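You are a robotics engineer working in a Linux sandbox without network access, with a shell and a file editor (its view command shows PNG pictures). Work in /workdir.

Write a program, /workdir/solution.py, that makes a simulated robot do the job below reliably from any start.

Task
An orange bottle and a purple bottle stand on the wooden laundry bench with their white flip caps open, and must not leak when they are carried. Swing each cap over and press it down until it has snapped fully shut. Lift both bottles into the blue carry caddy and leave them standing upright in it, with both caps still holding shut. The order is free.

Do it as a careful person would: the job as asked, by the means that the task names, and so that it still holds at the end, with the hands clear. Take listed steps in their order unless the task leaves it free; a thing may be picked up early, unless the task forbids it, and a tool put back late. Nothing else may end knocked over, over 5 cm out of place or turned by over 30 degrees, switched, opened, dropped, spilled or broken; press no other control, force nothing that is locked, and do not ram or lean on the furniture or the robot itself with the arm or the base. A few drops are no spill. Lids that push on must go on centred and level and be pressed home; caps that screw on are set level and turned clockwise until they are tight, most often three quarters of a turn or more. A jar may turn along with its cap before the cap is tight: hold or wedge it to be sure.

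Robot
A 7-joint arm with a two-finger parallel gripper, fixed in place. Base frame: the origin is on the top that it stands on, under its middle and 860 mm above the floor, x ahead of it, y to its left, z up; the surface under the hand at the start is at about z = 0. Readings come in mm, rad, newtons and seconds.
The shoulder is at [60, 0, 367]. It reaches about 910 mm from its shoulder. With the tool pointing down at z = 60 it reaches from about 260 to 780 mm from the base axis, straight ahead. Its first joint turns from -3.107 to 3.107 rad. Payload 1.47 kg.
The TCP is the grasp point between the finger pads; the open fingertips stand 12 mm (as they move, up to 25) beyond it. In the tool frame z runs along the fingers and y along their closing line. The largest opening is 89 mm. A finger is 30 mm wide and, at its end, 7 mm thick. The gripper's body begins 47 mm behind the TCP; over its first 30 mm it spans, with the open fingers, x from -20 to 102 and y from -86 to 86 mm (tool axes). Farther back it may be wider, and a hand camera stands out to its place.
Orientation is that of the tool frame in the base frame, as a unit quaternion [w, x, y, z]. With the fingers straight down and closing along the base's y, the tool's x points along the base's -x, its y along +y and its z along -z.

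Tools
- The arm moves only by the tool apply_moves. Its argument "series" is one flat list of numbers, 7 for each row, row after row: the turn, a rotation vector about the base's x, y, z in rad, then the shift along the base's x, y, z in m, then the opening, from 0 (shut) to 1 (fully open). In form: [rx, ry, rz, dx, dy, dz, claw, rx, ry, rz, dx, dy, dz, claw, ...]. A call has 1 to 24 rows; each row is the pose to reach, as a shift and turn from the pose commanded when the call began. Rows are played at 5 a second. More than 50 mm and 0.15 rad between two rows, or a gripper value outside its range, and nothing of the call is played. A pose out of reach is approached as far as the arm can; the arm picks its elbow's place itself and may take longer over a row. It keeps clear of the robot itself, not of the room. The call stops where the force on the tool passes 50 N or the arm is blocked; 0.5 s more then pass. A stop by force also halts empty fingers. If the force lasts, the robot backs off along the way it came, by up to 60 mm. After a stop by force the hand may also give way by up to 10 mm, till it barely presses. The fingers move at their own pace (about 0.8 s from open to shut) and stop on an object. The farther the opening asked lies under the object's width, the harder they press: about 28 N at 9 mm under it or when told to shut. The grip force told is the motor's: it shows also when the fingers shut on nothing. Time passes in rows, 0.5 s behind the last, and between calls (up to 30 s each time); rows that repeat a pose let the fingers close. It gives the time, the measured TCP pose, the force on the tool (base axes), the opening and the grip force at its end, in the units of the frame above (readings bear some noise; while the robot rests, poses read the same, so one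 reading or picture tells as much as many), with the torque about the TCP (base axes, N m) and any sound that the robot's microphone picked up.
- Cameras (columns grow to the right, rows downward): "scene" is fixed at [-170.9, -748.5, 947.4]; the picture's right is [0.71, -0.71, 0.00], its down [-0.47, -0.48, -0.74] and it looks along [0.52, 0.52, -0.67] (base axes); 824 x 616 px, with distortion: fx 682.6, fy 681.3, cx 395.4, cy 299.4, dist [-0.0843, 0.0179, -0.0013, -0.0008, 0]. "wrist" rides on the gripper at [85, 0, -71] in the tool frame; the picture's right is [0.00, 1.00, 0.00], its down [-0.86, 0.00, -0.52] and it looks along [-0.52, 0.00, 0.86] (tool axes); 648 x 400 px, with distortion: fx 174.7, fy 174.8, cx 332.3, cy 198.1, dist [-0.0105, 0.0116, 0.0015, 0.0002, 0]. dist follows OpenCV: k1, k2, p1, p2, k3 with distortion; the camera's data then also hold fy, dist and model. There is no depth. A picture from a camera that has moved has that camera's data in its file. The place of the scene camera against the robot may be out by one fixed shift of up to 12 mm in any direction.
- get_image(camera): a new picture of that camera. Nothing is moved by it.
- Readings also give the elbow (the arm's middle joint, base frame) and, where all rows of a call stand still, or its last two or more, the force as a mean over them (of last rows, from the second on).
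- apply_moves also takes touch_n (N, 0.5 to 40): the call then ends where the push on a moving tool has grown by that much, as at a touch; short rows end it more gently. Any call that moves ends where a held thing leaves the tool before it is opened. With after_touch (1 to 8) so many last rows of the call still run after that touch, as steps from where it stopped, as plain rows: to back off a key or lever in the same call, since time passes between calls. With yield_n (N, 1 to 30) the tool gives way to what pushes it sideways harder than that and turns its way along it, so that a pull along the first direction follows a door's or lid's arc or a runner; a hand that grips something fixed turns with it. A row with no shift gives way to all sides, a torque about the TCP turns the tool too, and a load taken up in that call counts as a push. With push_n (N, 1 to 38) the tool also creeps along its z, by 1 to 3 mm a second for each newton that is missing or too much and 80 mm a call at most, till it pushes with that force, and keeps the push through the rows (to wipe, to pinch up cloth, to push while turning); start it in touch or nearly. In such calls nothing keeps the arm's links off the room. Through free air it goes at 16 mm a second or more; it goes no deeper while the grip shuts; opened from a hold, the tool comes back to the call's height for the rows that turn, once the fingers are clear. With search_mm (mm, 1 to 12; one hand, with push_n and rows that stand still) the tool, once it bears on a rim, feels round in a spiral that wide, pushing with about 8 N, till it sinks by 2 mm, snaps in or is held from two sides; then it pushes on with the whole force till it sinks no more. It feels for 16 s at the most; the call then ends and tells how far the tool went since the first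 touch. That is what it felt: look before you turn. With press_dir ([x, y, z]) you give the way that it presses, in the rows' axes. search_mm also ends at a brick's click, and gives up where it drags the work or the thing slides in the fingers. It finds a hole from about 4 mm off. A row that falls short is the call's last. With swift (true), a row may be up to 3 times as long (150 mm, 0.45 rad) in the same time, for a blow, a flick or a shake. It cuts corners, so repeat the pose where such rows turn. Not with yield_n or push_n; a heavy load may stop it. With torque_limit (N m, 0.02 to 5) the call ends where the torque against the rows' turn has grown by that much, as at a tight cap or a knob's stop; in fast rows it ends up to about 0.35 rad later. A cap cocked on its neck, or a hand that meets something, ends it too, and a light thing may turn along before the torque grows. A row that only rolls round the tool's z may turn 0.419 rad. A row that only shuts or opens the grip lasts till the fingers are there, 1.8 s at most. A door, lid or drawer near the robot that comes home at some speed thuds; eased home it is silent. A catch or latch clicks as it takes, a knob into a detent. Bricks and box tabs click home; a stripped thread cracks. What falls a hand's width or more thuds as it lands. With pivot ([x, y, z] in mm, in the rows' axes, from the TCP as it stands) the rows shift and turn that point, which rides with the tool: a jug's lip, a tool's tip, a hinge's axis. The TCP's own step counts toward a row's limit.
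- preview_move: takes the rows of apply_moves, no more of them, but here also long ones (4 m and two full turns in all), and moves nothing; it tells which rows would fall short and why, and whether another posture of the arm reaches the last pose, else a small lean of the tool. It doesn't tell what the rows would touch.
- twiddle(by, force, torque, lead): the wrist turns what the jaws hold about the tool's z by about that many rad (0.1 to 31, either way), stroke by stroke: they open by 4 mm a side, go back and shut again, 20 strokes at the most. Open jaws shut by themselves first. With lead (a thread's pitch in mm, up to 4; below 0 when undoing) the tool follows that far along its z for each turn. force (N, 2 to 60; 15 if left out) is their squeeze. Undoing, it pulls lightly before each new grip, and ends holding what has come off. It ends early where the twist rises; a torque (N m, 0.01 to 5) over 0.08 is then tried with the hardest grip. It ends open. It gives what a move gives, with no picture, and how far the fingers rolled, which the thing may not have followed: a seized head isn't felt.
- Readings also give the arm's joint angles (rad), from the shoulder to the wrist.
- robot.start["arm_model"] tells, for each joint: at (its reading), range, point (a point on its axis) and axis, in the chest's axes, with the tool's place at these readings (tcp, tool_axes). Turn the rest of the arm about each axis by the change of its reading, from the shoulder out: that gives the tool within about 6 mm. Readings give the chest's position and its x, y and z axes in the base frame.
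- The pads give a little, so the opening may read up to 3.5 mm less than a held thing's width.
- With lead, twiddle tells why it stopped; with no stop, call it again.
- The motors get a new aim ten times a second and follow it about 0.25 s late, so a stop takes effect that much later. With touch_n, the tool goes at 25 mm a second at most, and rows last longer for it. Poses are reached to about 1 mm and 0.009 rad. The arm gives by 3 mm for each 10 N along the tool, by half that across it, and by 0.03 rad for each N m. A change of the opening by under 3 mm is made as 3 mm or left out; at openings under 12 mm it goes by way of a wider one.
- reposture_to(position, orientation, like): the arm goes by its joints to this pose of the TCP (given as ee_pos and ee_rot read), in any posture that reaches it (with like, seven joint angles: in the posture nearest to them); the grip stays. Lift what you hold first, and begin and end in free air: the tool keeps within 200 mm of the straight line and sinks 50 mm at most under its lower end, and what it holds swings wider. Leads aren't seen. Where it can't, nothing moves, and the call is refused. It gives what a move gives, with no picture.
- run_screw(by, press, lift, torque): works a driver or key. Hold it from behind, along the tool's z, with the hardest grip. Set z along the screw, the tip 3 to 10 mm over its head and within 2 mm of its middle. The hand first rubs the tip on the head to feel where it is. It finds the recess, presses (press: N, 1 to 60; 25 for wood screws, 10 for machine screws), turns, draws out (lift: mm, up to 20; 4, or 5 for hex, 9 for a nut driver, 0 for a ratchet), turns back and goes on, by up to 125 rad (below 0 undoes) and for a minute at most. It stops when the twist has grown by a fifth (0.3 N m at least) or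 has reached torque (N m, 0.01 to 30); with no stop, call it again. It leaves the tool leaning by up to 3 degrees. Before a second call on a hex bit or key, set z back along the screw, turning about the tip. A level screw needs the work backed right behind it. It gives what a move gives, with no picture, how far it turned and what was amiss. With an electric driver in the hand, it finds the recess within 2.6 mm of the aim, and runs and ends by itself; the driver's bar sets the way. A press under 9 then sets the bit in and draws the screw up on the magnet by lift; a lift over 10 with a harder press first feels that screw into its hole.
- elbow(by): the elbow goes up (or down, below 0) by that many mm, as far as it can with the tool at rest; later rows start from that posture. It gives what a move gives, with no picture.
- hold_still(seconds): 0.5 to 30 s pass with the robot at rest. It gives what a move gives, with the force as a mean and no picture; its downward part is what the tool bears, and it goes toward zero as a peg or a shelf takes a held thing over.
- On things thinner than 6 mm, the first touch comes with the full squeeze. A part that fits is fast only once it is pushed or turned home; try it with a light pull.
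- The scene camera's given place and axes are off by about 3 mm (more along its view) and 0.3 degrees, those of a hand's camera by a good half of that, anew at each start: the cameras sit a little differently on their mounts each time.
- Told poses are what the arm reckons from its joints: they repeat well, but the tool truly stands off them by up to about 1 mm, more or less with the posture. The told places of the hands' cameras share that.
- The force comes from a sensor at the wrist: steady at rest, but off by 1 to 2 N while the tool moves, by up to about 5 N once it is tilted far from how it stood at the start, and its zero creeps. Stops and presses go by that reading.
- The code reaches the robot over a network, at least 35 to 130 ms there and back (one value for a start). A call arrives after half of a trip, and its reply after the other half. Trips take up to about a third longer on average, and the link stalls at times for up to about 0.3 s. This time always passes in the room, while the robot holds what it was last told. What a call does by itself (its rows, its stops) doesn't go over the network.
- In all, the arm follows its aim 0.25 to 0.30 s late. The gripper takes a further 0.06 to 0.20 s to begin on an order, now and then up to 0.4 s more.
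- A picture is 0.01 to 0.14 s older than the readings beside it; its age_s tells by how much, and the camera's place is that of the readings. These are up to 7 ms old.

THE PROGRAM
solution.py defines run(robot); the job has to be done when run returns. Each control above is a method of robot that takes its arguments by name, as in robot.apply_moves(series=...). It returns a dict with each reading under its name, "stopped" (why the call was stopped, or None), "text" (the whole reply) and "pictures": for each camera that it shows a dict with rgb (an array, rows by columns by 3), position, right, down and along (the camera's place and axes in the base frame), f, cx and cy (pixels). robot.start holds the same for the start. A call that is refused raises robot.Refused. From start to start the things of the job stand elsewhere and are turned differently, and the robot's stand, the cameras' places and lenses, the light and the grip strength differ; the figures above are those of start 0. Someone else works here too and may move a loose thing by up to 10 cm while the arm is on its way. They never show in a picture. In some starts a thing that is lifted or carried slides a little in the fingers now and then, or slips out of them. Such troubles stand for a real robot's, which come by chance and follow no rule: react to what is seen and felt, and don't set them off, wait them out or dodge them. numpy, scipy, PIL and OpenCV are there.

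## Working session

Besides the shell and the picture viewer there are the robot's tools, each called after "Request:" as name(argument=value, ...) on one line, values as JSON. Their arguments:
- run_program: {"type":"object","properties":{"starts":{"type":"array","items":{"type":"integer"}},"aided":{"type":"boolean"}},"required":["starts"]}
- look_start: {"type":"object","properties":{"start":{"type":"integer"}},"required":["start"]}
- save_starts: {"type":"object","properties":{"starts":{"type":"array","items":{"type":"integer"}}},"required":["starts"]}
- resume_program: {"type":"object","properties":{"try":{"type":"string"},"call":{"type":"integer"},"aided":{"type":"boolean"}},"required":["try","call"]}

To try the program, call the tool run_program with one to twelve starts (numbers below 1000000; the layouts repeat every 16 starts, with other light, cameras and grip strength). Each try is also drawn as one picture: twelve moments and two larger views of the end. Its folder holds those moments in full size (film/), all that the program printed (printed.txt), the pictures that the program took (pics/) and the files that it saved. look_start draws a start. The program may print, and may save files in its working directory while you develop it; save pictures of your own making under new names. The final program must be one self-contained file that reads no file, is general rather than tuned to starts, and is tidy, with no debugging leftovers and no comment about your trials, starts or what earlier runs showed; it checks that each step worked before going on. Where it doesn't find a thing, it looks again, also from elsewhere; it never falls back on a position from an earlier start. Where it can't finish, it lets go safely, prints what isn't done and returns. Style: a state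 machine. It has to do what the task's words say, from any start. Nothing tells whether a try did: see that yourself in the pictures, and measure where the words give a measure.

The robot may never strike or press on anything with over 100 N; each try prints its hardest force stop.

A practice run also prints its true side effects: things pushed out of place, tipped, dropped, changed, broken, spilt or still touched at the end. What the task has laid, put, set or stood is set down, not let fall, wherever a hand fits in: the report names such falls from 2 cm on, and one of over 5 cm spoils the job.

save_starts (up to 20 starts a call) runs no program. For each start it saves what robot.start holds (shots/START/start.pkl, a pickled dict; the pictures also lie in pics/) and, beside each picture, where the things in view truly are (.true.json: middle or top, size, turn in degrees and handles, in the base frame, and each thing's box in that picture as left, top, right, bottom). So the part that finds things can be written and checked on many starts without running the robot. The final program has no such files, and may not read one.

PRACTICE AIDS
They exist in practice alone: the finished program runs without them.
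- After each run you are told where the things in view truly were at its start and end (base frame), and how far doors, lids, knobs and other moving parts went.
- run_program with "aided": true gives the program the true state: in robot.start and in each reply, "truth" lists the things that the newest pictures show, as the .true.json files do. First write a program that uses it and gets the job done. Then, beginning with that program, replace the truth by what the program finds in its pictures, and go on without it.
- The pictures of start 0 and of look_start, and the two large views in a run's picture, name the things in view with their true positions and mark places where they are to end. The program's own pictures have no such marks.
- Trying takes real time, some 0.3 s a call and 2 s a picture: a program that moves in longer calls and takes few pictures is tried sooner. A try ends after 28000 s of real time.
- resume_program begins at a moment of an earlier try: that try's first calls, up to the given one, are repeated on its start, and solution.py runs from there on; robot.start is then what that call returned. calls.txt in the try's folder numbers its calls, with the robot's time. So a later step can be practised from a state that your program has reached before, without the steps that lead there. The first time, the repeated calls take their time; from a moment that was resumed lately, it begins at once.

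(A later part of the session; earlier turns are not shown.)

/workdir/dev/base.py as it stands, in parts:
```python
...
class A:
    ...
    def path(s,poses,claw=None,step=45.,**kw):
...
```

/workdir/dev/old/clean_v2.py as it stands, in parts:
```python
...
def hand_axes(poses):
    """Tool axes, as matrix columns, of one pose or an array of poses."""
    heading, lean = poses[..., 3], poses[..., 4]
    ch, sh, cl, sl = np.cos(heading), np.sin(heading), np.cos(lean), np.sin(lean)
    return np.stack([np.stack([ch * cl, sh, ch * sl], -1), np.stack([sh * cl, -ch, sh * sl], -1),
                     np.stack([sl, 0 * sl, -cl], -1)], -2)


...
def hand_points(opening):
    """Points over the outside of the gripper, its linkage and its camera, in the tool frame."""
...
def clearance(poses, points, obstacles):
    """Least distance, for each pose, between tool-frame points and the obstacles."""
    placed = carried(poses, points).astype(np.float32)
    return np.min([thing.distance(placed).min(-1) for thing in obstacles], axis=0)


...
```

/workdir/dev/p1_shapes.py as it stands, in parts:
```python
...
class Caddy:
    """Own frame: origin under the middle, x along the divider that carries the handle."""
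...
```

View /tmp/m122.png

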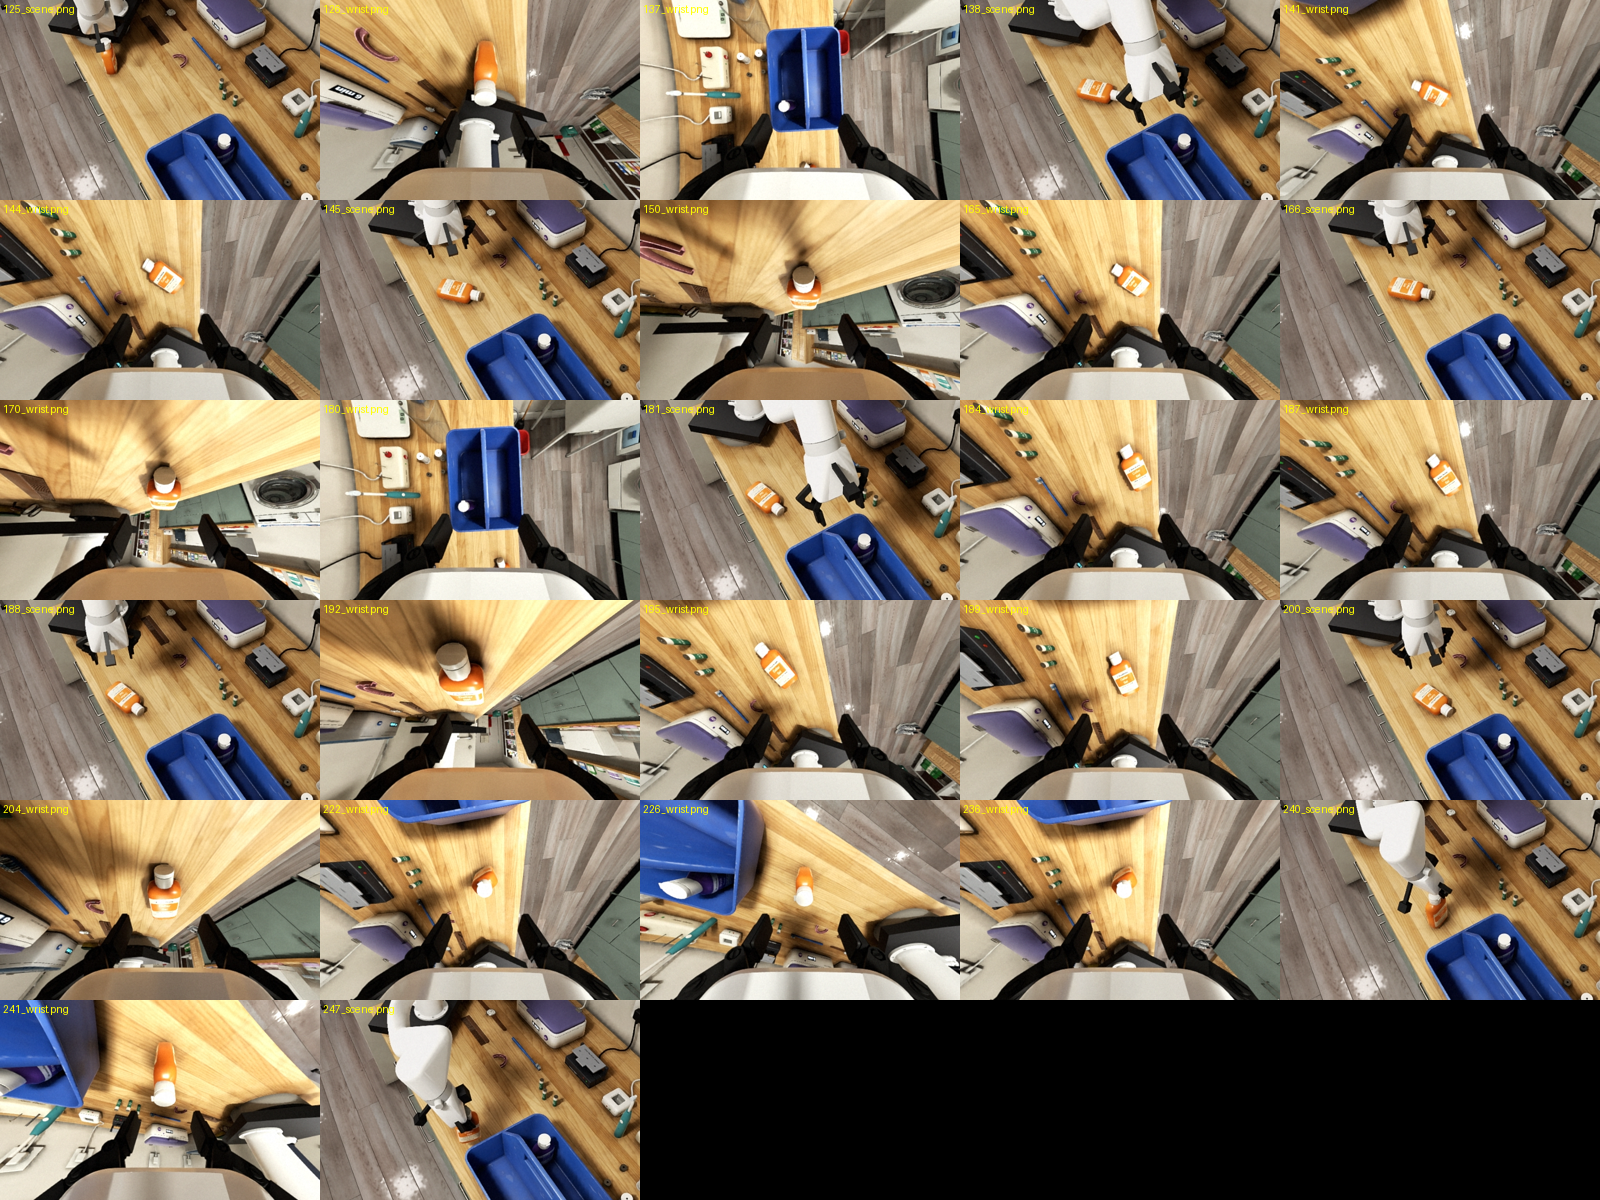

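View /tmp/two_c.png

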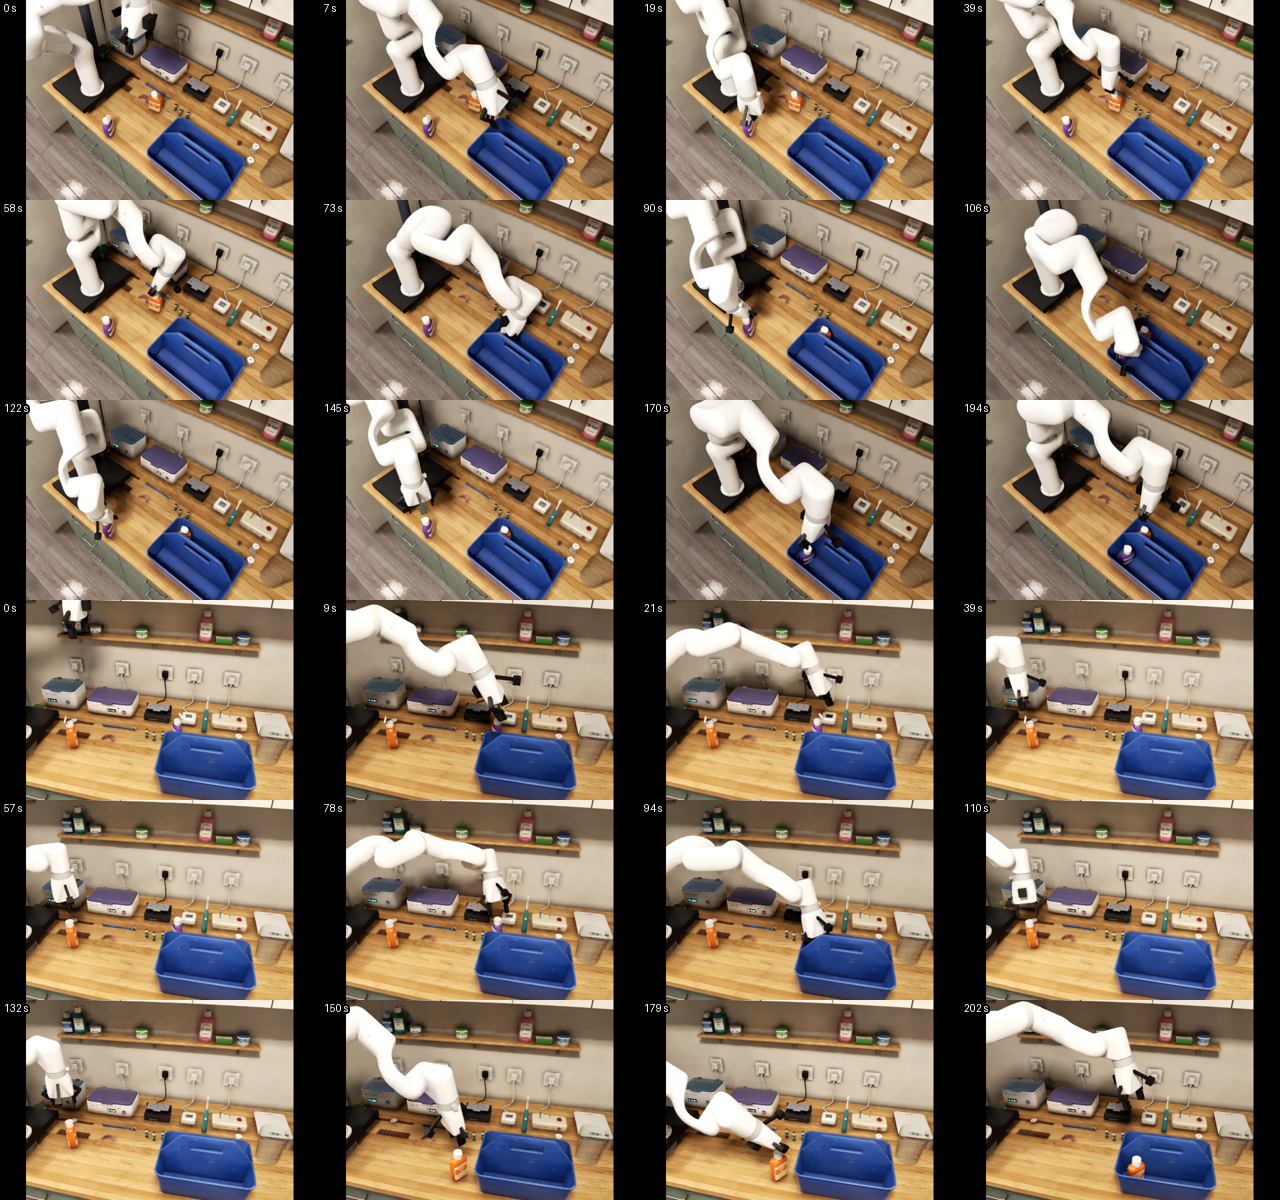

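```bash
cd /workdir; cat > solution.py <<'EOF'
def run(robot):
    s = robot.start
    print("\n".join(l for l in s["text"].splitlines() if not l.startswith(("chest", "elbow", "joints allow", "wrist_t")))[:900])
EOF
```

```text
(no output)
```

Request:
resume_program(try="045_start113", call=75)

```text
start 113: the program ran to its end; ended at 104 s after 0 calls; force stops 0; side effects: brush rinse is still touched; brush rinse cap is still touched; picture: runs/046_start113/film.png
truly, at the start (base frame, mm): collar gel flip cap middle [369.0, 147.0, 149.0], turned to 70.0 degrees (shut 0.0, open 150.0); brush rinse flip cap middle [294.0, -92.0, 139.0], turned to 70.0 degrees (shut 0.0, open 150.0); collar gel bottle middle [365.0, 162.0, 66.0], turned -166.0 degrees; carry caddy middle [704.0, 18.0, 105.0], turned 179.0 degrees; brush rinse bottle middle [280.0, -99.0, 61.0], turned -63.0 degrees
truly, at the end (base frame, mm): collar gel flip cap middle [598.0, 82.0, 140.0], turned to -0.0 degrees (shut 0.0, open 150.0); brush rinse flip cap middle [599.0, -34.0, 130.0], turned to -0.0 degrees (shut 0.0, open 150.0); collar gel bottle middle [598.0, 82.0, 70.0], turned -123.0 degrees; carry caddy middle [704.0, 18.0, 105.0], turned 179.0 degrees; brush rinse bottle middle [580.0, -40.0, 67.0], turned -68.0 degrees; rechargeable battery middle [490.0, 215.0, 25.0], turned 0.0 degrees; rechargeable battery middle [530.0, 230.0, 25.0], turned 0.0 degrees; rechargeable battery middle [450.0, 230.0, 25.0], turned 0.0 degrees; laundry bench middle top drawer middle [620.0, 49.0, -201.0], slid to 0.0 (shut 0.0, open 390.0); electric toothbrush button middle [725.0, 321.0, 90.0], slid to -0.0 (shut 0.0, open 3.0); electric toothbrush head middle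 [725.0, 326.0, 205.0], turned to -0.0 degrees (shut 0.0, open 360.0); electric toothbrush middle [725.0, 335.0, 105.0], turned 0.0 degrees; bobbin middle [820.0, 270.0, 6.0], turned 0.0 degrees; thread reel middle [900.0, 200.0, 22.0], turned 0.0 degrees; mouth guard middle [270.0, 180.0, 5.0], turned 0.0 degrees; toothbrush middle [292.0, 270.0, 9.0], turned -90.0 degrees
truly, parts that move: collar gel flip cap turns from 0 (shut) to 150 (open) degrees: 70 at the start, 0 to 70 on the way, -0 at the end; brush rinse flip cap turns from 0 (shut) to 150 (open) degrees: 70 at the start, 0 to 70 on the way, -0 at the end; electric toothbrush head turns from 0 (shut) to 360 (open) degrees: -0 at the start, -0 to -0 on the way, -0 at the end; electric toothbrush button slides from 0 (shut) to 3 (open) mm: -0 at the start, -0 to -0 on the way, -0 at the end; ultraviolet steriliser start button slides from 0 (shut) to 3 (open) mm: -0 at the start, -0 to -0 on the way, -0 at the end; battery charger contact lid turns from 0 (shut) to 160 (open) degrees: -0 at the start, -0 to -0 on the way, -0 at the end; ultraviolet steriliser lid turns from 0 (shut) to 100 (open) degrees: -0 at the start, -0 to -0 on the way, -0 at the end; laundry bench middle top drawer slides from 0 (shut) to 390 (open) mm: 0 at the start, 0 to 0 on the way, 0 at the end
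t: 104.3
ee_pos: [595.3, -33.9, 129.2]
ee_rot: [-0.088, 0.848, -0.5, -0.152]
contact_force: [0.2, 0.1, -1.8]
opening: 39.2
grip_force: 27.9
joint angles: [-0.122, 0.648, -0.049, 1.71, 0.353, 1.04, 0.682]
stopped in row 4: the force on the tool changed by as much as was asked; the commanded pose now lies on the row's line, as far along as the tool got
```

Request:
resume_program(try="045_start122", call=56)

```text
start 122: the program ran to its end; ended at 80 s after 0 calls; force stops 0; side effects: none; picture: runs/047_start122/film.png
truly, at the start (base frame, mm): collar gel flip cap middle [105.0, -198.0, 149.0], turned to 70.0 degrees (shut 0.0, open 150.0); brush rinse flip cap middle [265.0, -415.0, 139.0], turned to 70.0 degrees (shut 0.0, open 150.0); collar gel bottle middle [119.0, -192.0, 66.0], turned 111.0 degrees; carry caddy middle [577.0, -569.0, 105.0], turned -45.0 degrees; brush rinse bottle middle [270.0, -429.0, 61.0], turned 18.0 degrees
truly, at the end (base frame, mm): collar gel flip cap middle [119.0, -193.0, 136.0], turned to -0.0 degrees (shut 0.0, open 150.0); brush rinse flip cap middle [500.0, -423.0, 122.0], turned to -0.0 degrees (shut 0.0, open 150.0); collar gel bottle middle [119.0, -193.0, 66.0], turned 111.0 degrees; carry caddy middle [576.0, -569.0, 105.0], turned -45.0 degrees; brush rinse bottle middle [526.0, -443.0, 65.0], turned 49.0 degrees; electric toothbrush head middle [778.0, -318.0, 205.0], turned to -0.0 degrees (shut 0.0, open 360.0); electric toothbrush button middle [775.0, -321.0, 90.0], slid to -0.0 (shut 0.0, open 3.0); bobbin middle [764.0, -481.0, 6.0], turned -45.0 degrees; electric toothbrush middle [785.0, -311.0, 105.0], turned -45.0 degrees; bobbin middle [806.0, -424.0, 6.0], turned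 -45.0 degrees; thread reel middle [813.0, -530.0, 22.0], turned -45.0 degrees; thread reel middle [863.0, -466.0, 22.0], turned -45.0 degrees; toothbrush charger middle [771.0, -205.0, 21.0], turned -45.0 degrees; measuring jug middle [912.0, -615.0, 73.0], turned -25.0 degrees; laundry bench middle top drawer middle [509.0, -439.0, -201.0], slid to 0.0 (shut 0.0, open 390.0); battery charger contact lid middle [654.0, -81.0, 70.0], turned to -0.0 degrees (shut 0.0, open 160.0)
truly, parts that move: collar gel flip cap turns from 0 (shut) to 150 (open) degrees: 70 at the start, -0 to 70 on the way, -0 at the end; brush rinse flip cap turns from 0 (shut) to 150 (open) degrees: 70 at the start, 0 to 70 on the way, -0 at the end; electric toothbrush head turns from 0 (shut) to 360 (open) degrees: -0 at the start, -0 to -0 on the way, -0 at the end; electric toothbrush button slides from 0 (shut) to 3 (open) mm: -0 at the start, -0 to -0 on the way, -0 at the end; laundry bench middle top drawer slides from 0 (shut) to 390 (open) mm: 0 at the start, 0 to 0 on the way, 0 at the end; laundry bench left top drawer slides from 0 (shut) to 390 (open) mm: 0 at the start, 0 to 0 on the way, 0 at the end; ultraviolet steriliser start button slides from 0 (shut) to 3 (open) mm: -0 at the start, -0 to -0 on the way, -0 at the end; battery charger contact lid turns from 0 (shut) to 160 (open) degrees: -0 at the start, -0 to -0 on the way, -0 at the end
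t: 79.5
ee_pos: [549.9, -460.6, 209.3]
ee_rot: [0.067, 0.91, 0.377, -0.162]
contact_force: [0.2, 0.5, 0.5]
opening: 24.0
grip_force: 0.0
joint angles: [-1.016, 1.014, 0.737, 1.047, -0.96, 1.445, -1.084]
heard: thud
stopped in row 10: the held thing left the tool; the commanded pose is now the measured one
```

```bash
cd /workdir; cp dev/old/clean_v2.py solution.py; wc -l solution.py
```

```text
1550 solution.py
```

Request:
run_program(starts=[124,125,126,127], aided=false)

```text
start 124: the program ran to its end; ended at 177 s after 119 calls; force stops 0; side effects: none; picture: runs/048_start124/film.png
truly, at the start (base frame, mm): collar gel flip cap middle [366.0, 96.0, 149.0], turned to 70.0 degrees (shut 0.0, open 150.0); brush rinse flip cap middle [542.0, 48.0, 139.0], turned to 70.0 degrees (shut 0.0, open 150.0); collar gel bottle middle [378.0, 87.0, 66.0], turned 54.0 degrees; carry caddy middle [810.0, 5.0, 105.0], turned 0.0 degrees; brush rinse bottle middle [553.0, 38.0, 61.0], turned 49.0 degrees
truly, at the end (base frame, mm): collar gel flip cap middle [699.0, -59.0, 140.0], turned to -0.0 degrees (shut 0.0, open 150.0); brush rinse flip cap middle [700.0, 71.0, 130.0], turned to -0.0 degrees (shut 0.0, open 150.0); collar gel bottle middle [699.0, -59.0, 70.0], turned 43.0 degrees; carry caddy middle [810.0, 5.0, 105.0], turned 0.0 degrees; brush rinse bottle middle [700.0, 71.0, 65.0], turned 61.0 degrees; electric toothbrush head middle [775.0, 326.0, 205.0], turned to -0.0 degrees (shut 0.0, open 360.0); rechargeable battery middle [580.0, 230.0, 25.0], turned 0.0 degrees; rechargeable battery middle [540.0, 215.0, 25.0], turned 0.0 degrees; electric toothbrush button middle [775.0, 321.0, 90.0], slid to -0.0 (shut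 0.0, open 3.0); rechargeable battery middle [500.0, 230.0, 25.0], turned 0.0 degrees; electric toothbrush middle [775.0, 335.0, 105.0], turned 0.0 degrees; bobbin middle [880.0, 200.0, 6.0], turned 0.0 degrees; bobbin middle [870.0, 270.0, 6.0], turned 0.0 degrees; thread reel middle [950.0, 200.0, 22.0], turned 0.0 degrees; battery charger contact lid middle [520.0, 405.0, 70.0], turned to -0.0 degrees (shut 0.0, open 160.0); toothbrush charger middle [690.0, 400.0, 21.0], turned 0.0 degrees
truly, parts that move: collar gel flip cap turns from 0 (shut) to 150 (open) degrees: 70 at the start, 0 to 70 on the way, -0 at the end; brush rinse flip cap turns from 0 (shut) to 150 (open) degrees: 70 at the start, -0 to 70 on the way, -0 at the end; electric toothbrush head turns from 0 (shut) to 360 (open) degrees: -0 at the start, -0 to -0 on the way, -0 at the end; electric toothbrush button slides from 0 (shut) to 3 (open) mm: -0 at the start, -0 to -0 on the way, -0 at the end; battery charger contact lid turns from 0 (shut) to 160 (open) degrees: -0 at the start, -0 to -0 on the way, -0 at the end; ultraviolet steriliser start button slides from 0 (shut) to 3 (open) mm: -0 at the start, -0 to -0 on the way, -0 at the end; laundry bench middle top drawer slides from 0 (shut) to 390 (open) mm: 0 at the start, 0 to 0 on the way, 0 at the end; ultraviolet steriliser lid turns from 0 (shut) to 100 (open) degrees: -0 at the start, -0 to -0 on the way, -0 at the end

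start 125: the program ran to its end; ended at 168 s after 114 calls; force stops 0; side effects: none; picture: runs/048_start125/film.png
truly, at the start (base frame, mm): collar gel flip cap middle [420.0, -59.0, 149.0], turned to 70.0 degrees (shut 0.0, open 150.0); brush rinse flip cap middle [326.0, 9.0, 139.0], turned to 70.0 degrees (shut 0.0, open 150.0); collar gel bottle middle [422.0, -44.0, 66.0], turned 172.0 degrees; carry caddy middle [901.0, -47.0, 105.0], turned -175.0 degrees; brush rinse bottle middle [317.0, 21.0, 61.0], turned -143.0 degrees; guard tabs jar middle [440.0, 590.0, 418.0], turned 10.0 degrees; battery charger contact lid middle [570.0, 405.0, 70.0], turned to -0.0 degrees (shut 0.0, open 160.0); electric toothbrush head middle [825.0, 326.0, 205.0], turned to -0.0 degrees (shut 0.0, open 360.0)
truly, at the end (base frame, mm): collar gel flip cap middle [812.0, 8.0, 140.0], turned to -0.0 degrees (shut 0.0, open 150.0); brush rinse flip cap middle [786.0, -127.0, 130.0], turned to -0.0 degrees (shut 0.0, open 150.0); collar gel bottle middle [812.0, 8.0, 70.0], turned 137.0 degrees; carry caddy middle [901.0, -47.0, 105.0], turned -175.0 degrees; brush rinse bottle middle [786.0, -127.0, 65.0], turned 52.0 degrees; electric toothbrush head middle [825.0, 326.0, 205.0], turned to -0.0 degrees (shut 0.0, open 360.0); electric toothbrush button middle [825.0, 321.0, 90.0], slid to -0.0 (shut 0.0, open 3.0); rechargeable battery middle [630.0, 230.0, 25.0], turned 0.0 degrees; bobbin middle [930.0, 200.0, 6.0], turned 0.0 degrees; rechargeable battery middle [590.0, 215.0, 25.0], turned 0.0 degrees; electric toothbrush middle [825.0, 335.0, 105.0], turned 0.0 degrees; thread reel middle [1000.0, 200.0, 22.0], turned 0.0 degrees; bobbin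 middle [920.0, 270.0, 6.0], turned 0.0 degrees; rechargeable battery middle [550.0, 230.0, 25.0], turned 0.0 degrees; thread reel middle [990.0, 280.0, 22.0], turned 0.0 degrees
truly, parts that move: collar gel flip cap turns from 0 (shut) to 150 (open) degrees: 70 at the start, 0 to 70 on the way, -0 at the end; brush rinse flip cap turns from 0 (shut) to 150 (open) degrees: 70 at the start, 0 to 70 on the way, -0 at the end; battery charger contact lid turns from 0 (shut) to 160 (open) degrees: -0 at the start, -0 to -0 on the way, -0 at the end; electric toothbrush head turns from 0 (shut) to 360 (open) degrees: -0 at the start, -0 to -0 on the way, -0 at the end; electric toothbrush button slides from 0 (shut) to 3 (open) mm: -0 at the start, -0 to -0 on the way, -0 at the end; ultraviolet steriliser start button slides from 0 (shut) to 3 (open) mm: -0 at the start, -0 to -0 on the way, -0 at the end; ultraviolet steriliser lid turns from 0 (shut) to 100 (open) degrees: -0 at the start, -0 to -0 on the way, -0 at the end

start 126: the program ran to its end; ended at 116 s after 84 calls; force stops 0; side effects: none; picture: runs/048_start126/film.png
truly, at the start (base frame, mm): collar gel flip cap middle [564.0, 81.0, 149.0], turned to 70.0 degrees (shut 0.0, open 150.0); brush rinse flip cap middle [472.0, -63.0, 139.0], turned to 70.0 degrees (shut 0.0, open 150.0); collar gel bottle middle [573.0, 69.0, 66.0], turned 36.0 degrees; carry caddy middle [860.0, 5.0, 105.0], turned 0.0 degrees; brush rinse bottle middle [464.0, -76.0, 61.0], turned -34.0 degrees; guard tabs jar middle [440.0, 590.0, 418.0], turned 10.0 degrees; wall cupboard middle cupboard left door middle [572.0, 341.0, 921.0], turned to 0.0 degrees (shut 0.0, open 92.0)
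truly, at the end (base frame, mm): collar gel flip cap middle [753.0, -56.0, 140.0], turned to -0.0 degrees (shut 0.0, open 150.0); brush rinse flip cap middle [765.0, 64.0, 130.0], turned to -0.0 degrees (shut 0.0, open 150.0); collar gel bottle middle [753.0, -56.0, 70.0], turned 47.0 degrees; carry caddy middle [860.0, 5.0, 105.0], turned 0.0 degrees; brush rinse bottle middle [765.0, 64.0, 65.0], turned 124.0 degrees; rechargeable battery middle [630.0, 230.0, 25.0], turned 0.0 degrees; rechargeable battery middle [590.0, 215.0, 25.0], turned 0.0 degrees; electric toothbrush head middle [825.0, 326.0, 205.0], turned to -0.0 degrees (shut 0.0, open 360.0); rechargeable battery middle [550.0, 230.0, 25.0], turned 0.0 degrees; electric toothbrush button middle [825.0, 321.0, 90.0], slid to -0.0 (shut 0.0, open 3.0)
truly, parts that move: collar gel flip cap turns from 0 (shut) to 150 (open) degrees: 70 at the start, 0 to 70 on the way, -0 at the end; brush rinse flip cap turns from 0 (shut) to 150 (open) degrees: 70 at the start, 0 to 70 on the way, -0 at the end; wall cupboard middle cupboard left door turns from 0 (shut) to 92 (open) degrees: 0 at the start, 0 to 0 on the way, 0 at the end; electric toothbrush head turns from 0 (shut) to 360 (open) degrees: -0 at the start, -0 to -0 on the way, -0 at the end; electric toothbrush button slides from 0 (shut) to 3 (open) mm: -0 at the start, -0 to -0 on the way, -0 at the end; ultraviolet steriliser start button slides from 0 (shut) to 3 (open) mm: -0 at the start, -0 to -0 on the way, -0 at the end; laundry bench middle top drawer slides from 0 (shut) to 390 (open) mm: 0 at the start, 0 to 0 on the way, 0 at the end; battery charger contact lid turns from 0 (shut) to 160 (open) degrees: -0 at the start, -0 to -0 on the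 way, -0 at the end

start 127: the program ran to its end; ended at 128 s after 92 calls; force stops 0; side effects: brush rinse tipped; picture: runs/048_start127/film.png
truly, at the start (base frame, mm): collar gel flip cap middle [230.0, -117.0, 149.0], turned to 70.0 degrees (shut 0.0, open 150.0); brush rinse flip cap middle [504.0, -102.0, 139.0], turned to 70.0 degrees (shut 0.0, open 150.0); collar gel bottle middle [235.0, -103.0, 66.0], turned 161.0 degrees; carry caddy middle [807.0, 13.0, 105.0], turned 9.0 degrees; brush rinse bottle middle [518.0, -109.0, 61.0], turned 64.0 degrees
truly, at the end (base frame, mm): collar gel flip cap middle [695.0, 56.0, 140.0], turned to -0.0 degrees (shut 0.0, open 150.0); brush rinse flip cap middle [853.0, 87.0, 24.0], turned to -0.0 degrees (shut 0.0, open 150.0); collar gel bottle middle [695.0, 56.0, 70.0], turned -85.0 degrees; carry caddy middle [807.0, 15.0, 105.0], turned 8.0 degrees; brush rinse bottle middle [788.0, 81.0, 24.0], turned 95.0 degrees; rechargeable battery middle [590.0, 215.0, 25.0], turned 0.0 degrees; rechargeable battery middle [630.0, 230.0, 25.0], turned 0.0 degrees; electric toothbrush head middle [825.0, 326.0, 205.0], turned to -0.0 degrees (shut 0.0, open 360.0); rechargeable battery middle [550.0, 230.0, 25.0], turned 0.0 degrees; electric toothbrush button middle [825.0, 321.0, 90.0], slid to -0.0 (shut 0.0, open 3.0); electric toothbrush middle [825.0, 335.0, 105.0], turned 0.0 degrees; bobbin middle [930.0, 200.0, 6.0], turned 0.0 degrees; battery charger contact lid middle [570.0, 405.0, 70.0], turned to -0.0 degrees (shut 0.0, open 160.0); mouth guard middle [370.0, 180.0, 5.0], turned 0.0 degrees; toothbrush middle [392.0, 270.0, 9.0], turned -90.0 degrees
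truly, parts that move: collar gel flip cap turns from 0 (shut) to 150 (open) degrees: 70 at the start, -0 to 70 on the way, -0 at the end; brush rinse flip cap turns from 0 (shut) to 150 (open) degrees: 70 at the start, -0 to 70 on the way, -0 at the end; electric toothbrush head turns from 0 (shut) to 360 (open) degrees: -0 at the start, -0 to -0 on the way, -0 at the end; electric toothbrush button slides from 0 (shut) to 3 (open) mm: -0 at the start, -0 to -0 on the way, -0 at the end; laundry bench middle top drawer slides from 0 (shut) to 390 (open) mm: 0 at the start, 0 to 0 on the way, 0 at the end; laundry bench left top drawer slides from 0 (shut) to 390 (open) mm: 0 at the start, 0 to 0 on the way, 0 at the end; battery charger contact lid turns from 0 (shut) to 160 (open) degrees: -0 at the start, -0 to -0 on the way, -0 at the end; ultraviolet steriliser start button slides from 0 (shut) to 3 (open) mm: -0 at the start, -0 to -0 on the way, -0 at the end
Not done: the purple bottle is not known to have its cap snapped shut and is not upright.
```

View /workdir/runs/048_start127/film.png

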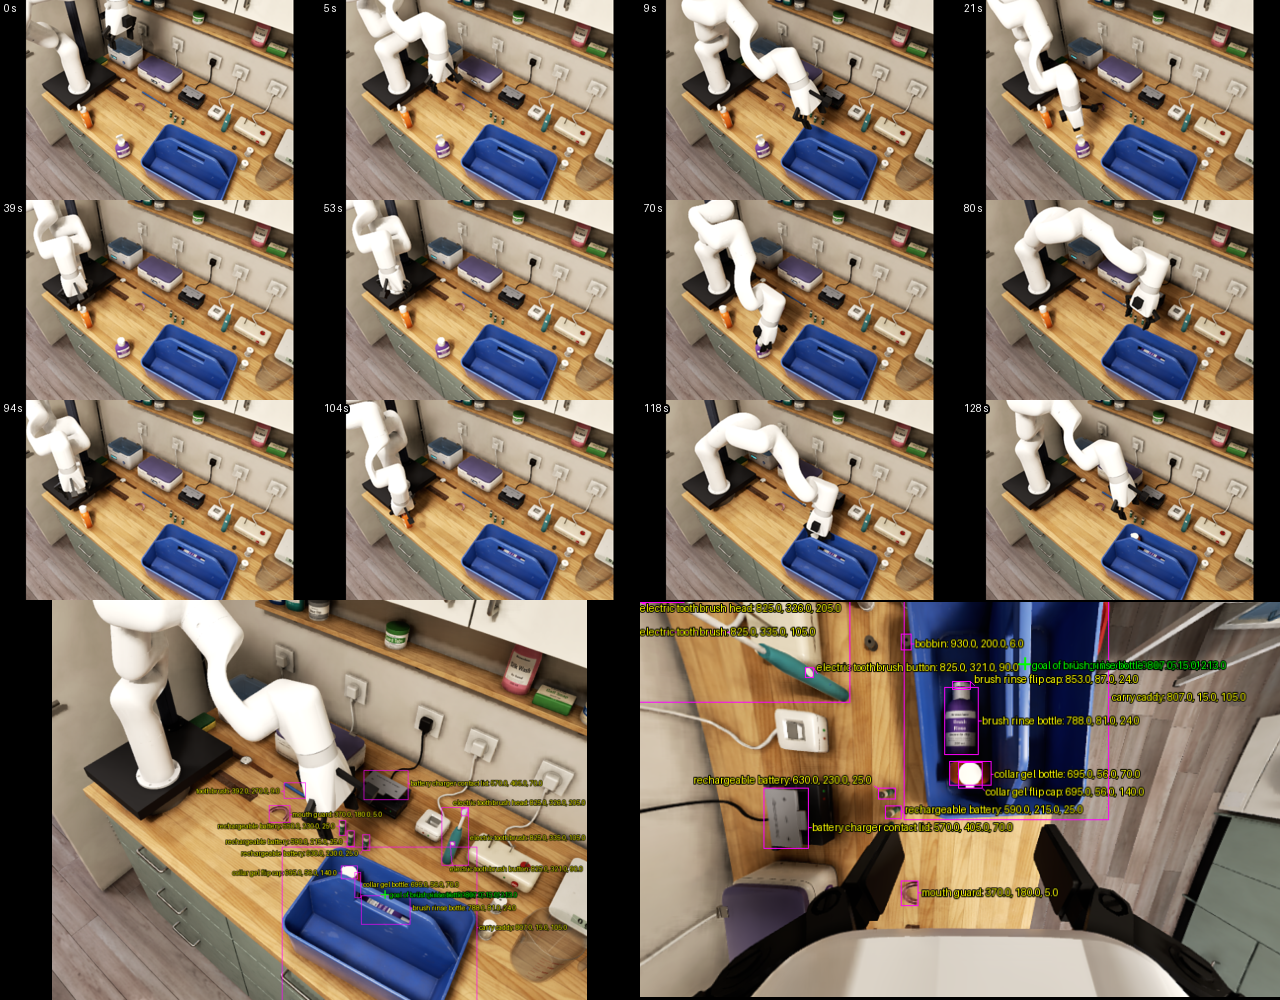

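```bash
cd /workdir; python3 - <<'EOF'
for s,a in ((124,46),(125,46),(127,44)):
    L=[l.split() for l in open(f'/workdir/runs/048_start{s}/calls.txt')]
    t=[float(l[1]) for l in L]; n=[l[3][0] if l[3]!='apply_moves' else 'M' for l in L]
    d=[t[i]-(t[i-1] if i else 0) for i in range(len(L))]
    print(s,' '.join((f'[{k+1}@{t[k]:.0f}]' if k%10==0 else '')+(f'{d[k]:.1f}' if n[k]=='M' else n[k]) for k in range(a,len(L))))
EOF
```

```text
124 3.3 g g 4.0 [51@74]1.9 p 1.3 p g 3.1 2.7 1.7 1.6 p [61@90]2.8 g p 3.1 g p 2.1 3.9 g g [71@106]3.9 1.7 p 2.5 p 1.9 1.7 1.5 p 2.3 [81@124]r p 1.6 g p 2.3 1.8 g 1.5 2.1 [91@136]1.8 2.8 1.3 1.5 p 2.3 g p 2.3 3.1 [101@151]g g 3.9 1.9 p 1.1 p g 2.8 2.8 [111@168]1.8 1.5 p 2.3 g p 1.3 g 1.7
125 3.8 1.8 p 1.6 [51@71]p g 4.9 2.7 1.6 1.4 p 2.3 g p [61@89]3.5 g p 1.8 3.3 g g 4.6 1.8 p [71@104]0.8 5.1 p 1.9 1.6 1.5 p 4.2 g p [81@121]2.2 2.1 g 1.5 2.1 1.4 2.8 1.2 1.6 p [91@136]2.2 g p 2.2 3.4 g g 3.8 1.9 p [101@150]1.0 p g 3.5 2.7 2.4 1.4 p 2.6 g [111@164]p 1.5 g 2.4
127 p 3.6 3.3 g g 3.7 [51@70]1.8 p 2.0 p g 2.5 1.0 1.8 p 3.3 [61@83]g g p 1.4 1.0 g p 1.4 g p [71@93]3.4 g p 1.4 2.9 g g 3.7 1.8 p [81@111]3.7 p g 3.7 2.7 1.4 1.4 p 3.7 1.0 [91@125]g 2.1
```

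```bash
cd /workdir; sed -n 1,108p dev/p1_shapes.py; cat > dev/ev_u.py <<'EOF'
import sys,itertools
import numpy as np
sys.path.insert(0,'/workdir/dev/old')
import clean_v2 as S
c=S.Caddy();c.pos=np.zeros(3);c.rot=np.eye(3)
def dense(op):
    P=S.hand_points(op)
    extra=[np.linspace(a,b,5) for a,b in (([60,0,-104],[74,13,-79]),([60,0,-104],[74,-13,-79]),([74,13,-79],[95,13,-66]),([74,-13,-79],[95,-13,-66]),([95,13,-66],[107,13,-87]),([95,-13,-66],[107,-13,-87]))]
    return np.vstack([P,*extra])
P=dense(42)
for x in (-110,-70,-20):
  for h in range(0,360,15):
    poses=[]
    for y,lean,ax in itertools.product(range(24,95,3),range(-30,46,5),(-8,0,8)):
        p=np.r_[0,0,0,np.radians([h,lean])];R=S.hand_axes(p)
        tip=np.array([x,y,21.])+R[:,0]*ax*0
        if ax: continue
        poses.append(np.r_[tip-R[:,2]*21,p[3:]])
    poses=np.array(poses);g=S.clearance(poses,P,[c]);k=g.argmax()
    if g[k]>-7: print(x,'heading',h,'gap %.1f'%g[k],'tcp',poses[k,:3].round(),'lean %.0f'%np.degrees(poses[k,4]))
EOF
python3 dev/ev_u.py
cat > solution.py <<'EOF'
def run(robot):
    s = robot.start
    print("\n".join(l for l in s["text"].splitlines() if not l.startswith(("chest", "elbow", "joints allow", "wrist_t")))[:900])
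EOF
```

```text
# ---------------------------------------------------------------- shapes of the things

CAP_RADIUS, COLLAR_HEIGHT, FLAP_THICKNESS = 17.0, 21.0, 8.0
HALF_WIDTH, HALF_DEPTH = 34.0, 20.0
PRESS_FORCES = (22, 28, 33)


def oval(a, b, z, power=2.0, count=24):
    t = np.linspace(0, 2 * np.pi, count, endpoint=False)
    c, s = np.cos(t), np.sin(t)
    return np.c_[a * np.sign(c) * abs(c) ** (2 / power), b * np.sign(s) * abs(s) ** (2 / power),
                 np.full(count, z)]


def rounded_rectangle(a, b, radius, z):
    arcs = oval(radius, radius, z, count=20) @ about_z(np.pi / 20)
    return arcs + np.sign(arcs) * [a - radius, b - radius, 0]


def rectangle_distance(x, y, a, b, radius):
    dx, dy = abs(x) - a + radius, abs(y) - b + radius
    return corner_distance(dx, dy) - radius


def corner_distance(u, v):
    """Signed distance to the quadrant where both u and v are negative."""
    return np.hypot(np.maximum(u, 0), np.maximum(v, 0)) + np.minimum(np.maximum(u, v), 0)


FLAP = np.vstack([oval(CAP_RADIUS, CAP_RADIUS, 0), oval(CAP_RADIUS, CAP_RADIUS, FLAP_THICKNESS),
                  [[-5, -20, 5], [5, -20, 5]]]) - [0, CAP_RADIUS, 0]


@dataclass(eq=False)
class Bottle:
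    """Own frame: origin under the middle, x along the broad face, the hinge on the +y side."""
    colour: str
    height: float           # top of the collar, where the flap is hinged
    profile: tuple          # (z, half width, half depth) of the body
    squareness: float
    pos: np.ndarray = None
    rot: np.ndarray = None
    flap: float = rad(70)
    snapped: bool = False
    shaken: bool = False                            # fallen or slid since its cap was last pressed
    fell: bool = False                              # it left the fingers on its last carry
    snap_force: float = PRESS_FORCES[-1]            # a press that is known to be enough
    views: list = field(default_factory=list)       # close views since anything was last handled
    false_leads: list = field(default_factory=list)
    blocked_leans: list = field(default_factory=list)      # grips that met something where it now lies
    tries: Counter = field(default_factory=Counter)
    rightings: int = 0
    useless_grips: int = 0                          # grips with which no place in the caddy was reached
    given_up: bool = False

    def __post_init__(self):
        self.body = np.vstack([oval(a, b, z, self.squareness) for z, a, b in self.profile])
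        self.collar = np.vstack([oval(CAP_RADIUS, CAP_RADIUS, self.height - drop)
                                 for drop in (0, COLLAR_HEIGHT)])
        across = np.linspace(-28, 28, 5)
        bulge = HALF_DEPTH * (1 - abs(across / HALF_WIDTH) ** self.squareness) ** (1 / self.squareness)
        self.label = np.array([[x, y, z] for x, y in zip(across, bulge) for z in (14, self.height - 44)])
        self.outline = np.vstack([oval(HALF_WIDTH, HALF_DEPTH, z, self.squareness, 16)
                                  for z in (0, 40, self.height - 35)])

    @property
    def upright(self):
        return self.rot[2, 2] > 0.99

    @property
    def lying(self):
        return self.rot[2, 2] < 0.5

    @property
    def sealed(self):
        return self.snapped and not self.shaken

    @property
    def yaw(self):
        return yaw_of(self.rot)

    @property
    def middle(self):
        return self.pos + self.rot[:, 2] * self.height / 2

    @property
    def top(self):
        return self.pos + self.rot[:, 2] * self.height

    def lid(self, angle):
        """Points of the flap and its thumb tab when it stands open by this angle."""
        c, s = np.cos(angle), np.sin(angle)
        return FLAP @ np.array([[1, 0, 0], [0, c, -s], [0, s, c]]) + [0, CAP_RADIUS, self.height]

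    def distance(self, points):
        x, y, z = np.moveaxis((points - self.pos) @ self.rot, -1, 0)
        body = corner_distance(rectangle_distance(x, y, HALF_WIDTH, HALF_DEPTH, 12),
                               np.maximum(z - self.height + COLLAR_HEIGHT, -z))
        top = self.height + FLAP_THICKNESS + 32 * np.sin(min(self.flap, np.pi / 2))
        return np.minimum(body, corner_distance(np.hypot(x, y) - 23, np.maximum(z - top, -z)))


def make_bottles():
    return [Bottle("orange", 132, ((0, 31, 17), (4, 34, 20), (96, 34, 20), (105, 31, 19), (111, 18, 16)), 4.0),
            Bottle("purple", 122, ((0, 28, 16), (5, 31, 18), (50, 34, 20), (80, 33, 19.5), (92, 28, 18),
                                   (101, 17, 16)), 2.3)]


-110 heading 0 gap -1.5 tcp [-100.   45.   39.] lean -30
-110 heading 15 gap -3.9 tcp [-112.   54.   42.] lean 5
-110 heading 30 gap -3.1 tcp [-108.   49.   42.] lean -5
-110 heading 45 gap -3.8 tcp [-110.   78.   42.] lean 0
-110 heading 60 gap -1.2 tcp [-107.   56.   41.] lean -15
-110 heading 75 gap -2.1 tcp [-107.   37.   39.] lean -30
-110 heading 90 gap -2.1 tcp [-110.   51.   42.] lean 0
-110 heading 105 gap -3.7 tcp [-109.   80.   42.] lean 10
-110 heading 120 gap -0.9 tcp [-108.   81.   42.] lean 10
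-110 heading 135 gap -1.7 tcp [-111.   61.   42.] lean -5
-110 heading 150 gap -1.9 tcp [-112.   70.   42.] lean -5
-110 heading 165 gap -3.9 tcp [-108.   54.   42.] lean 5
-110 heading 180 gap -1.5 tcp [-120.   45.   39.] lean -30
-110 heading 195 gap -3.9 tcp [-112.   54.   42.] lean -5
-110 heading 210 gap -2.1 tcp [-107.   68.   42.] lean 10
-110 heading 225 gap -3.5 tcp [-103.   52.   39.] lean 30
-110 heading 240 gap -3.5 tcp [-104.   46.   38.] lean 35
-110 heading 255 gap -3.5 tcp [-108.   33.   40.] lean 25
-110 heading 270 gap -2.1 tcp [-110.   42.   42.] lean 0
-110 heading 285 gap -3.7 tcp [-109.   71.   42.] lean -10
-110 heading 300 gap -3.7 tcp [-106.   75.   41.] lean -20
-110 heading 315 gap -4.2 tcp [-111.   70.   42.] lean 5
-110 heading 330 gap -1.9 tcp [-112.   70.   42.] lean 5
-110 heading 345 gap -3.9 tcp [-108.   54.   42.] lean -5
-70 heading 0 gap -1.5 tcp [-60.  45.  39.] lean -30
-70 heading 15 gap -3.9 tcp [-72.  54.  42.] lean 5
-70 heading 30 gap -3.1 tcp [-68.  49.  42.] lean -5
-70 heading 45 gap -2.9 tcp [-73.  72.  42.] lean 10
-70 heading 60 gap 1.0 tcp [-71.  73.  42.] lean 5
-70 heading 75 gap 7.9 tcp [-69.  61.  42.] lean -10
-70 heading 90 gap 15.9 tcp [-70.  71.  42.] lean -5
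-70 heading 105 gap 7.9 tcp [-71.  61.  42.] lean -10
-70 heading 120 gap 1.0 tcp [-69.  73.  42.] lean 5
-70 heading 135 gap -2.9 tcp [-67.  72.  42.] lean 10
-70 heading 150 gap -3.1 tcp [-72.  49.  42.] lean -5
-70 heading 165 gap -3.9 tcp [-68.  54.  42.] lean 5
-70 heading 180 gap -1.5 tcp [-80.  45.  39.] lean -30
-70 heading 195 gap -4.1 tcp [-68.  51.  42.] lean 5
-70 heading 210 gap -1.9 tcp [-68.  70.  42.] lean 5
-70 heading 225 gap -3.5 tcp [-63.  52.  39.] lean 30
-70 heading 240 gap -3.5 tcp [-64.  46.  38.] lean 35
-70 heading 255 gap -0.6 tcp [-69.  34.  42.] lean 10
-70 heading 270 gap 4.4 tcp [-70.  31.  42.] lean 10
-70 heading 285 gap -0.6 tcp [-71.  34.  42.] lean 10
-70 heading 300 gap -3.5 tcp [-76.  46.  38.] lean 35
-70 heading 315 gap -3.5 tcp [-77.  52.  39.] lean 30
-70 heading 330 gap -1.9 tcp [-72.  70.  42.] lean 5
-70 heading 345 gap -3.9 tcp [-68.  54.  42.] lean -5
-20 heading 0 gap -1.5 tcp [-10.  45.  39.] lean -30
-20 heading 15 gap -3.9 tcp [-22.  54.  42.] lean 5
-20 heading 30 gap -3.1 tcp [-18.  49.  42.] lean -5
-20 heading 45 gap -2.9 tcp [-23.  72.  42.] lean 10
-20 heading 60 gap 1.0 tcp [-21.  73.  42.] lean 5
-20 heading 75 gap 7.9 tcp [-19.  61.  42.] lean -10
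-20 heading 90 gap 15.9 tcp [-20.  71.  42.] lean -5
-20 heading 105 gap 7.9 tcp [-21.  61.  42.] lean -10
-20 heading 120 gap 1.0 tcp [-19.  73.  42.] lean 5
-20 heading 135 gap -2.9 tcp [-17.  72.  42.] lean 10
-20 heading 150 gap -3.1 tcp [-22.  49.  42.] lean -5
-20 heading 165 gap -3.9 tcp [-18.  54.  42.] lean 5
-20 heading 180 gap -1.5 tcp [-30.  45.  39.] lean -30
-20 heading 195 gap -3.9 tcp [-22.  54.  42.] lean -5
-20 heading 210 gap -1.9 tcp [-18.  70.  42.] lean 5
-20 heading 225 gap -3.5 tcp [-13.  52.  39.] lean 30
-20 heading 240 gap -3.5 tcp [-14.  46.  38.] lean 35
-20 heading 255 gap -0.6 tcp [-19.  34.  42.] lean 10
-20 heading 270 gap 4.4 tcp [-20.  31.  42.] lean 10
-20 heading 285 gap -0.6 tcp [-21.  34.  42.] lean 10
-20 heading 300 gap -3.5 tcp [-26.  46.  38.] lean 35
-20 heading 315 gap -3.5 tcp [-27.  52.  39.] lean 30
-20 heading 330 gap -1.9 tcp [-22.  70.  42.] lean 5
-20 heading 345 gap -3.9 tcp [-18.  54.  42.] lean -5
```

Request:
resume_program(try="048_start127", call=56)

```text
start 127: the program ran to its end; ended at 77 s after 0 calls; force stops 0; side effects: brush rinse tipped; picture: runs/049_start127/film.png
truly, at the start (base frame, mm): collar gel flip cap middle [230.0, -117.0, 149.0], turned to 70.0 degrees (shut 0.0, open 150.0); brush rinse flip cap middle [504.0, -102.0, 139.0], turned to 70.0 degrees (shut 0.0, open 150.0); collar gel bottle middle [235.0, -103.0, 66.0], turned 161.0 degrees; carry caddy middle [807.0, 13.0, 105.0], turned 9.0 degrees; brush rinse bottle middle [518.0, -109.0, 61.0], turned 64.0 degrees
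truly, at the end (base frame, mm): collar gel flip cap middle [235.0, -103.0, 136.0], turned to -0.0 degrees (shut 0.0, open 150.0); brush rinse flip cap middle [852.0, 87.0, 24.0], turned to -0.0 degrees (shut 0.0, open 150.0); collar gel bottle middle [235.0, -103.0, 66.0], turned 161.0 degrees; carry caddy middle [807.0, 15.0, 105.0], turned 8.0 degrees; brush rinse bottle middle [788.0, 81.0, 24.0], turned 95.0 degrees; electric toothbrush head middle [825.0, 326.0, 205.0], turned to -0.0 degrees (shut 0.0, open 360.0); electric toothbrush button middle [825.0, 321.0, 90.0], slid to -0.0 (shut 0.0, open 3.0); electric toothbrush middle [825.0, 335.0, 105.0], turned 0.0 degrees; bobbin middle [920.0, 270.0, 6.0], turned 0.0 degrees; thread reel middle [1000.0, 200.0, 22.0], turned 0.0 degrees; toothbrush charger middle [740.0, 400.0, 21.0], turned 0.0 degrees; battery charger contact lid middle [570.0, 405.0, 70.0], turned to -0.0 degrees (shut 0.0, open 160.0); mouth guard middle [370.0, 180.0, 5.0], turned 0.0 degrees; laundry bench middle top drawer middle [720.0, 49.0, -201.0], slid to 0.0 (shut 0.0, open 390.0); battery charger middle [570.0, 402.0, 36.0], turned 0.0 degrees; thread reel middle [990.0, 280.0, 22.0], turned 0.0 degrees
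truly, parts that move: collar gel flip cap turns from 0 (shut) to 150 (open) degrees: 70 at the start, -0 to 70 on the way, -0 at the end; brush rinse flip cap turns from 0 (shut) to 150 (open) degrees: 70 at the start, -0 to 70 on the way, -0 at the end; electric toothbrush head turns from 0 (shut) to 360 (open) degrees: -0 at the start, -0 to -0 on the way, -0 at the end; electric toothbrush button slides from 0 (shut) to 3 (open) mm: -0 at the start, -0 to -0 on the way, -0 at the end; laundry bench middle top drawer slides from 0 (shut) to 390 (open) mm: 0 at the start, 0 to 0 on the way, 0 at the end; laundry bench left top drawer slides from 0 (shut) to 390 (open) mm: 0 at the start, 0 to 0 on the way, 0 at the end; battery charger contact lid turns from 0 (shut) to 160 (open) degrees: -0 at the start, -0 to -0 on the way, -0 at the end; ultraviolet steriliser start button slides from 0 (shut) to 3 (open) mm: -0 at the start, -0 to -0 on the way, -0 at the end
t: 76.9
ee_pos: [695.9, 55.8, 212.8]
ee_rot: [0.118, 0.732, 0.658, -0.132]
contact_force: [1.9, 0.0, -0.7]
opening: 24.4
grip_force: 0.1
joint angles: [0.232, 0.785, -0.045, 1.243, -0.325, 1.243, -1.14]
heard: thud
stopped in row 10: the held thing left the tool; the commanded pose is now the measured one
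```

```bash
cd /workdir; cp dev/old/clean_v2.py solution.py; wc -l solution.py
```

```text
1550 solution.py
```

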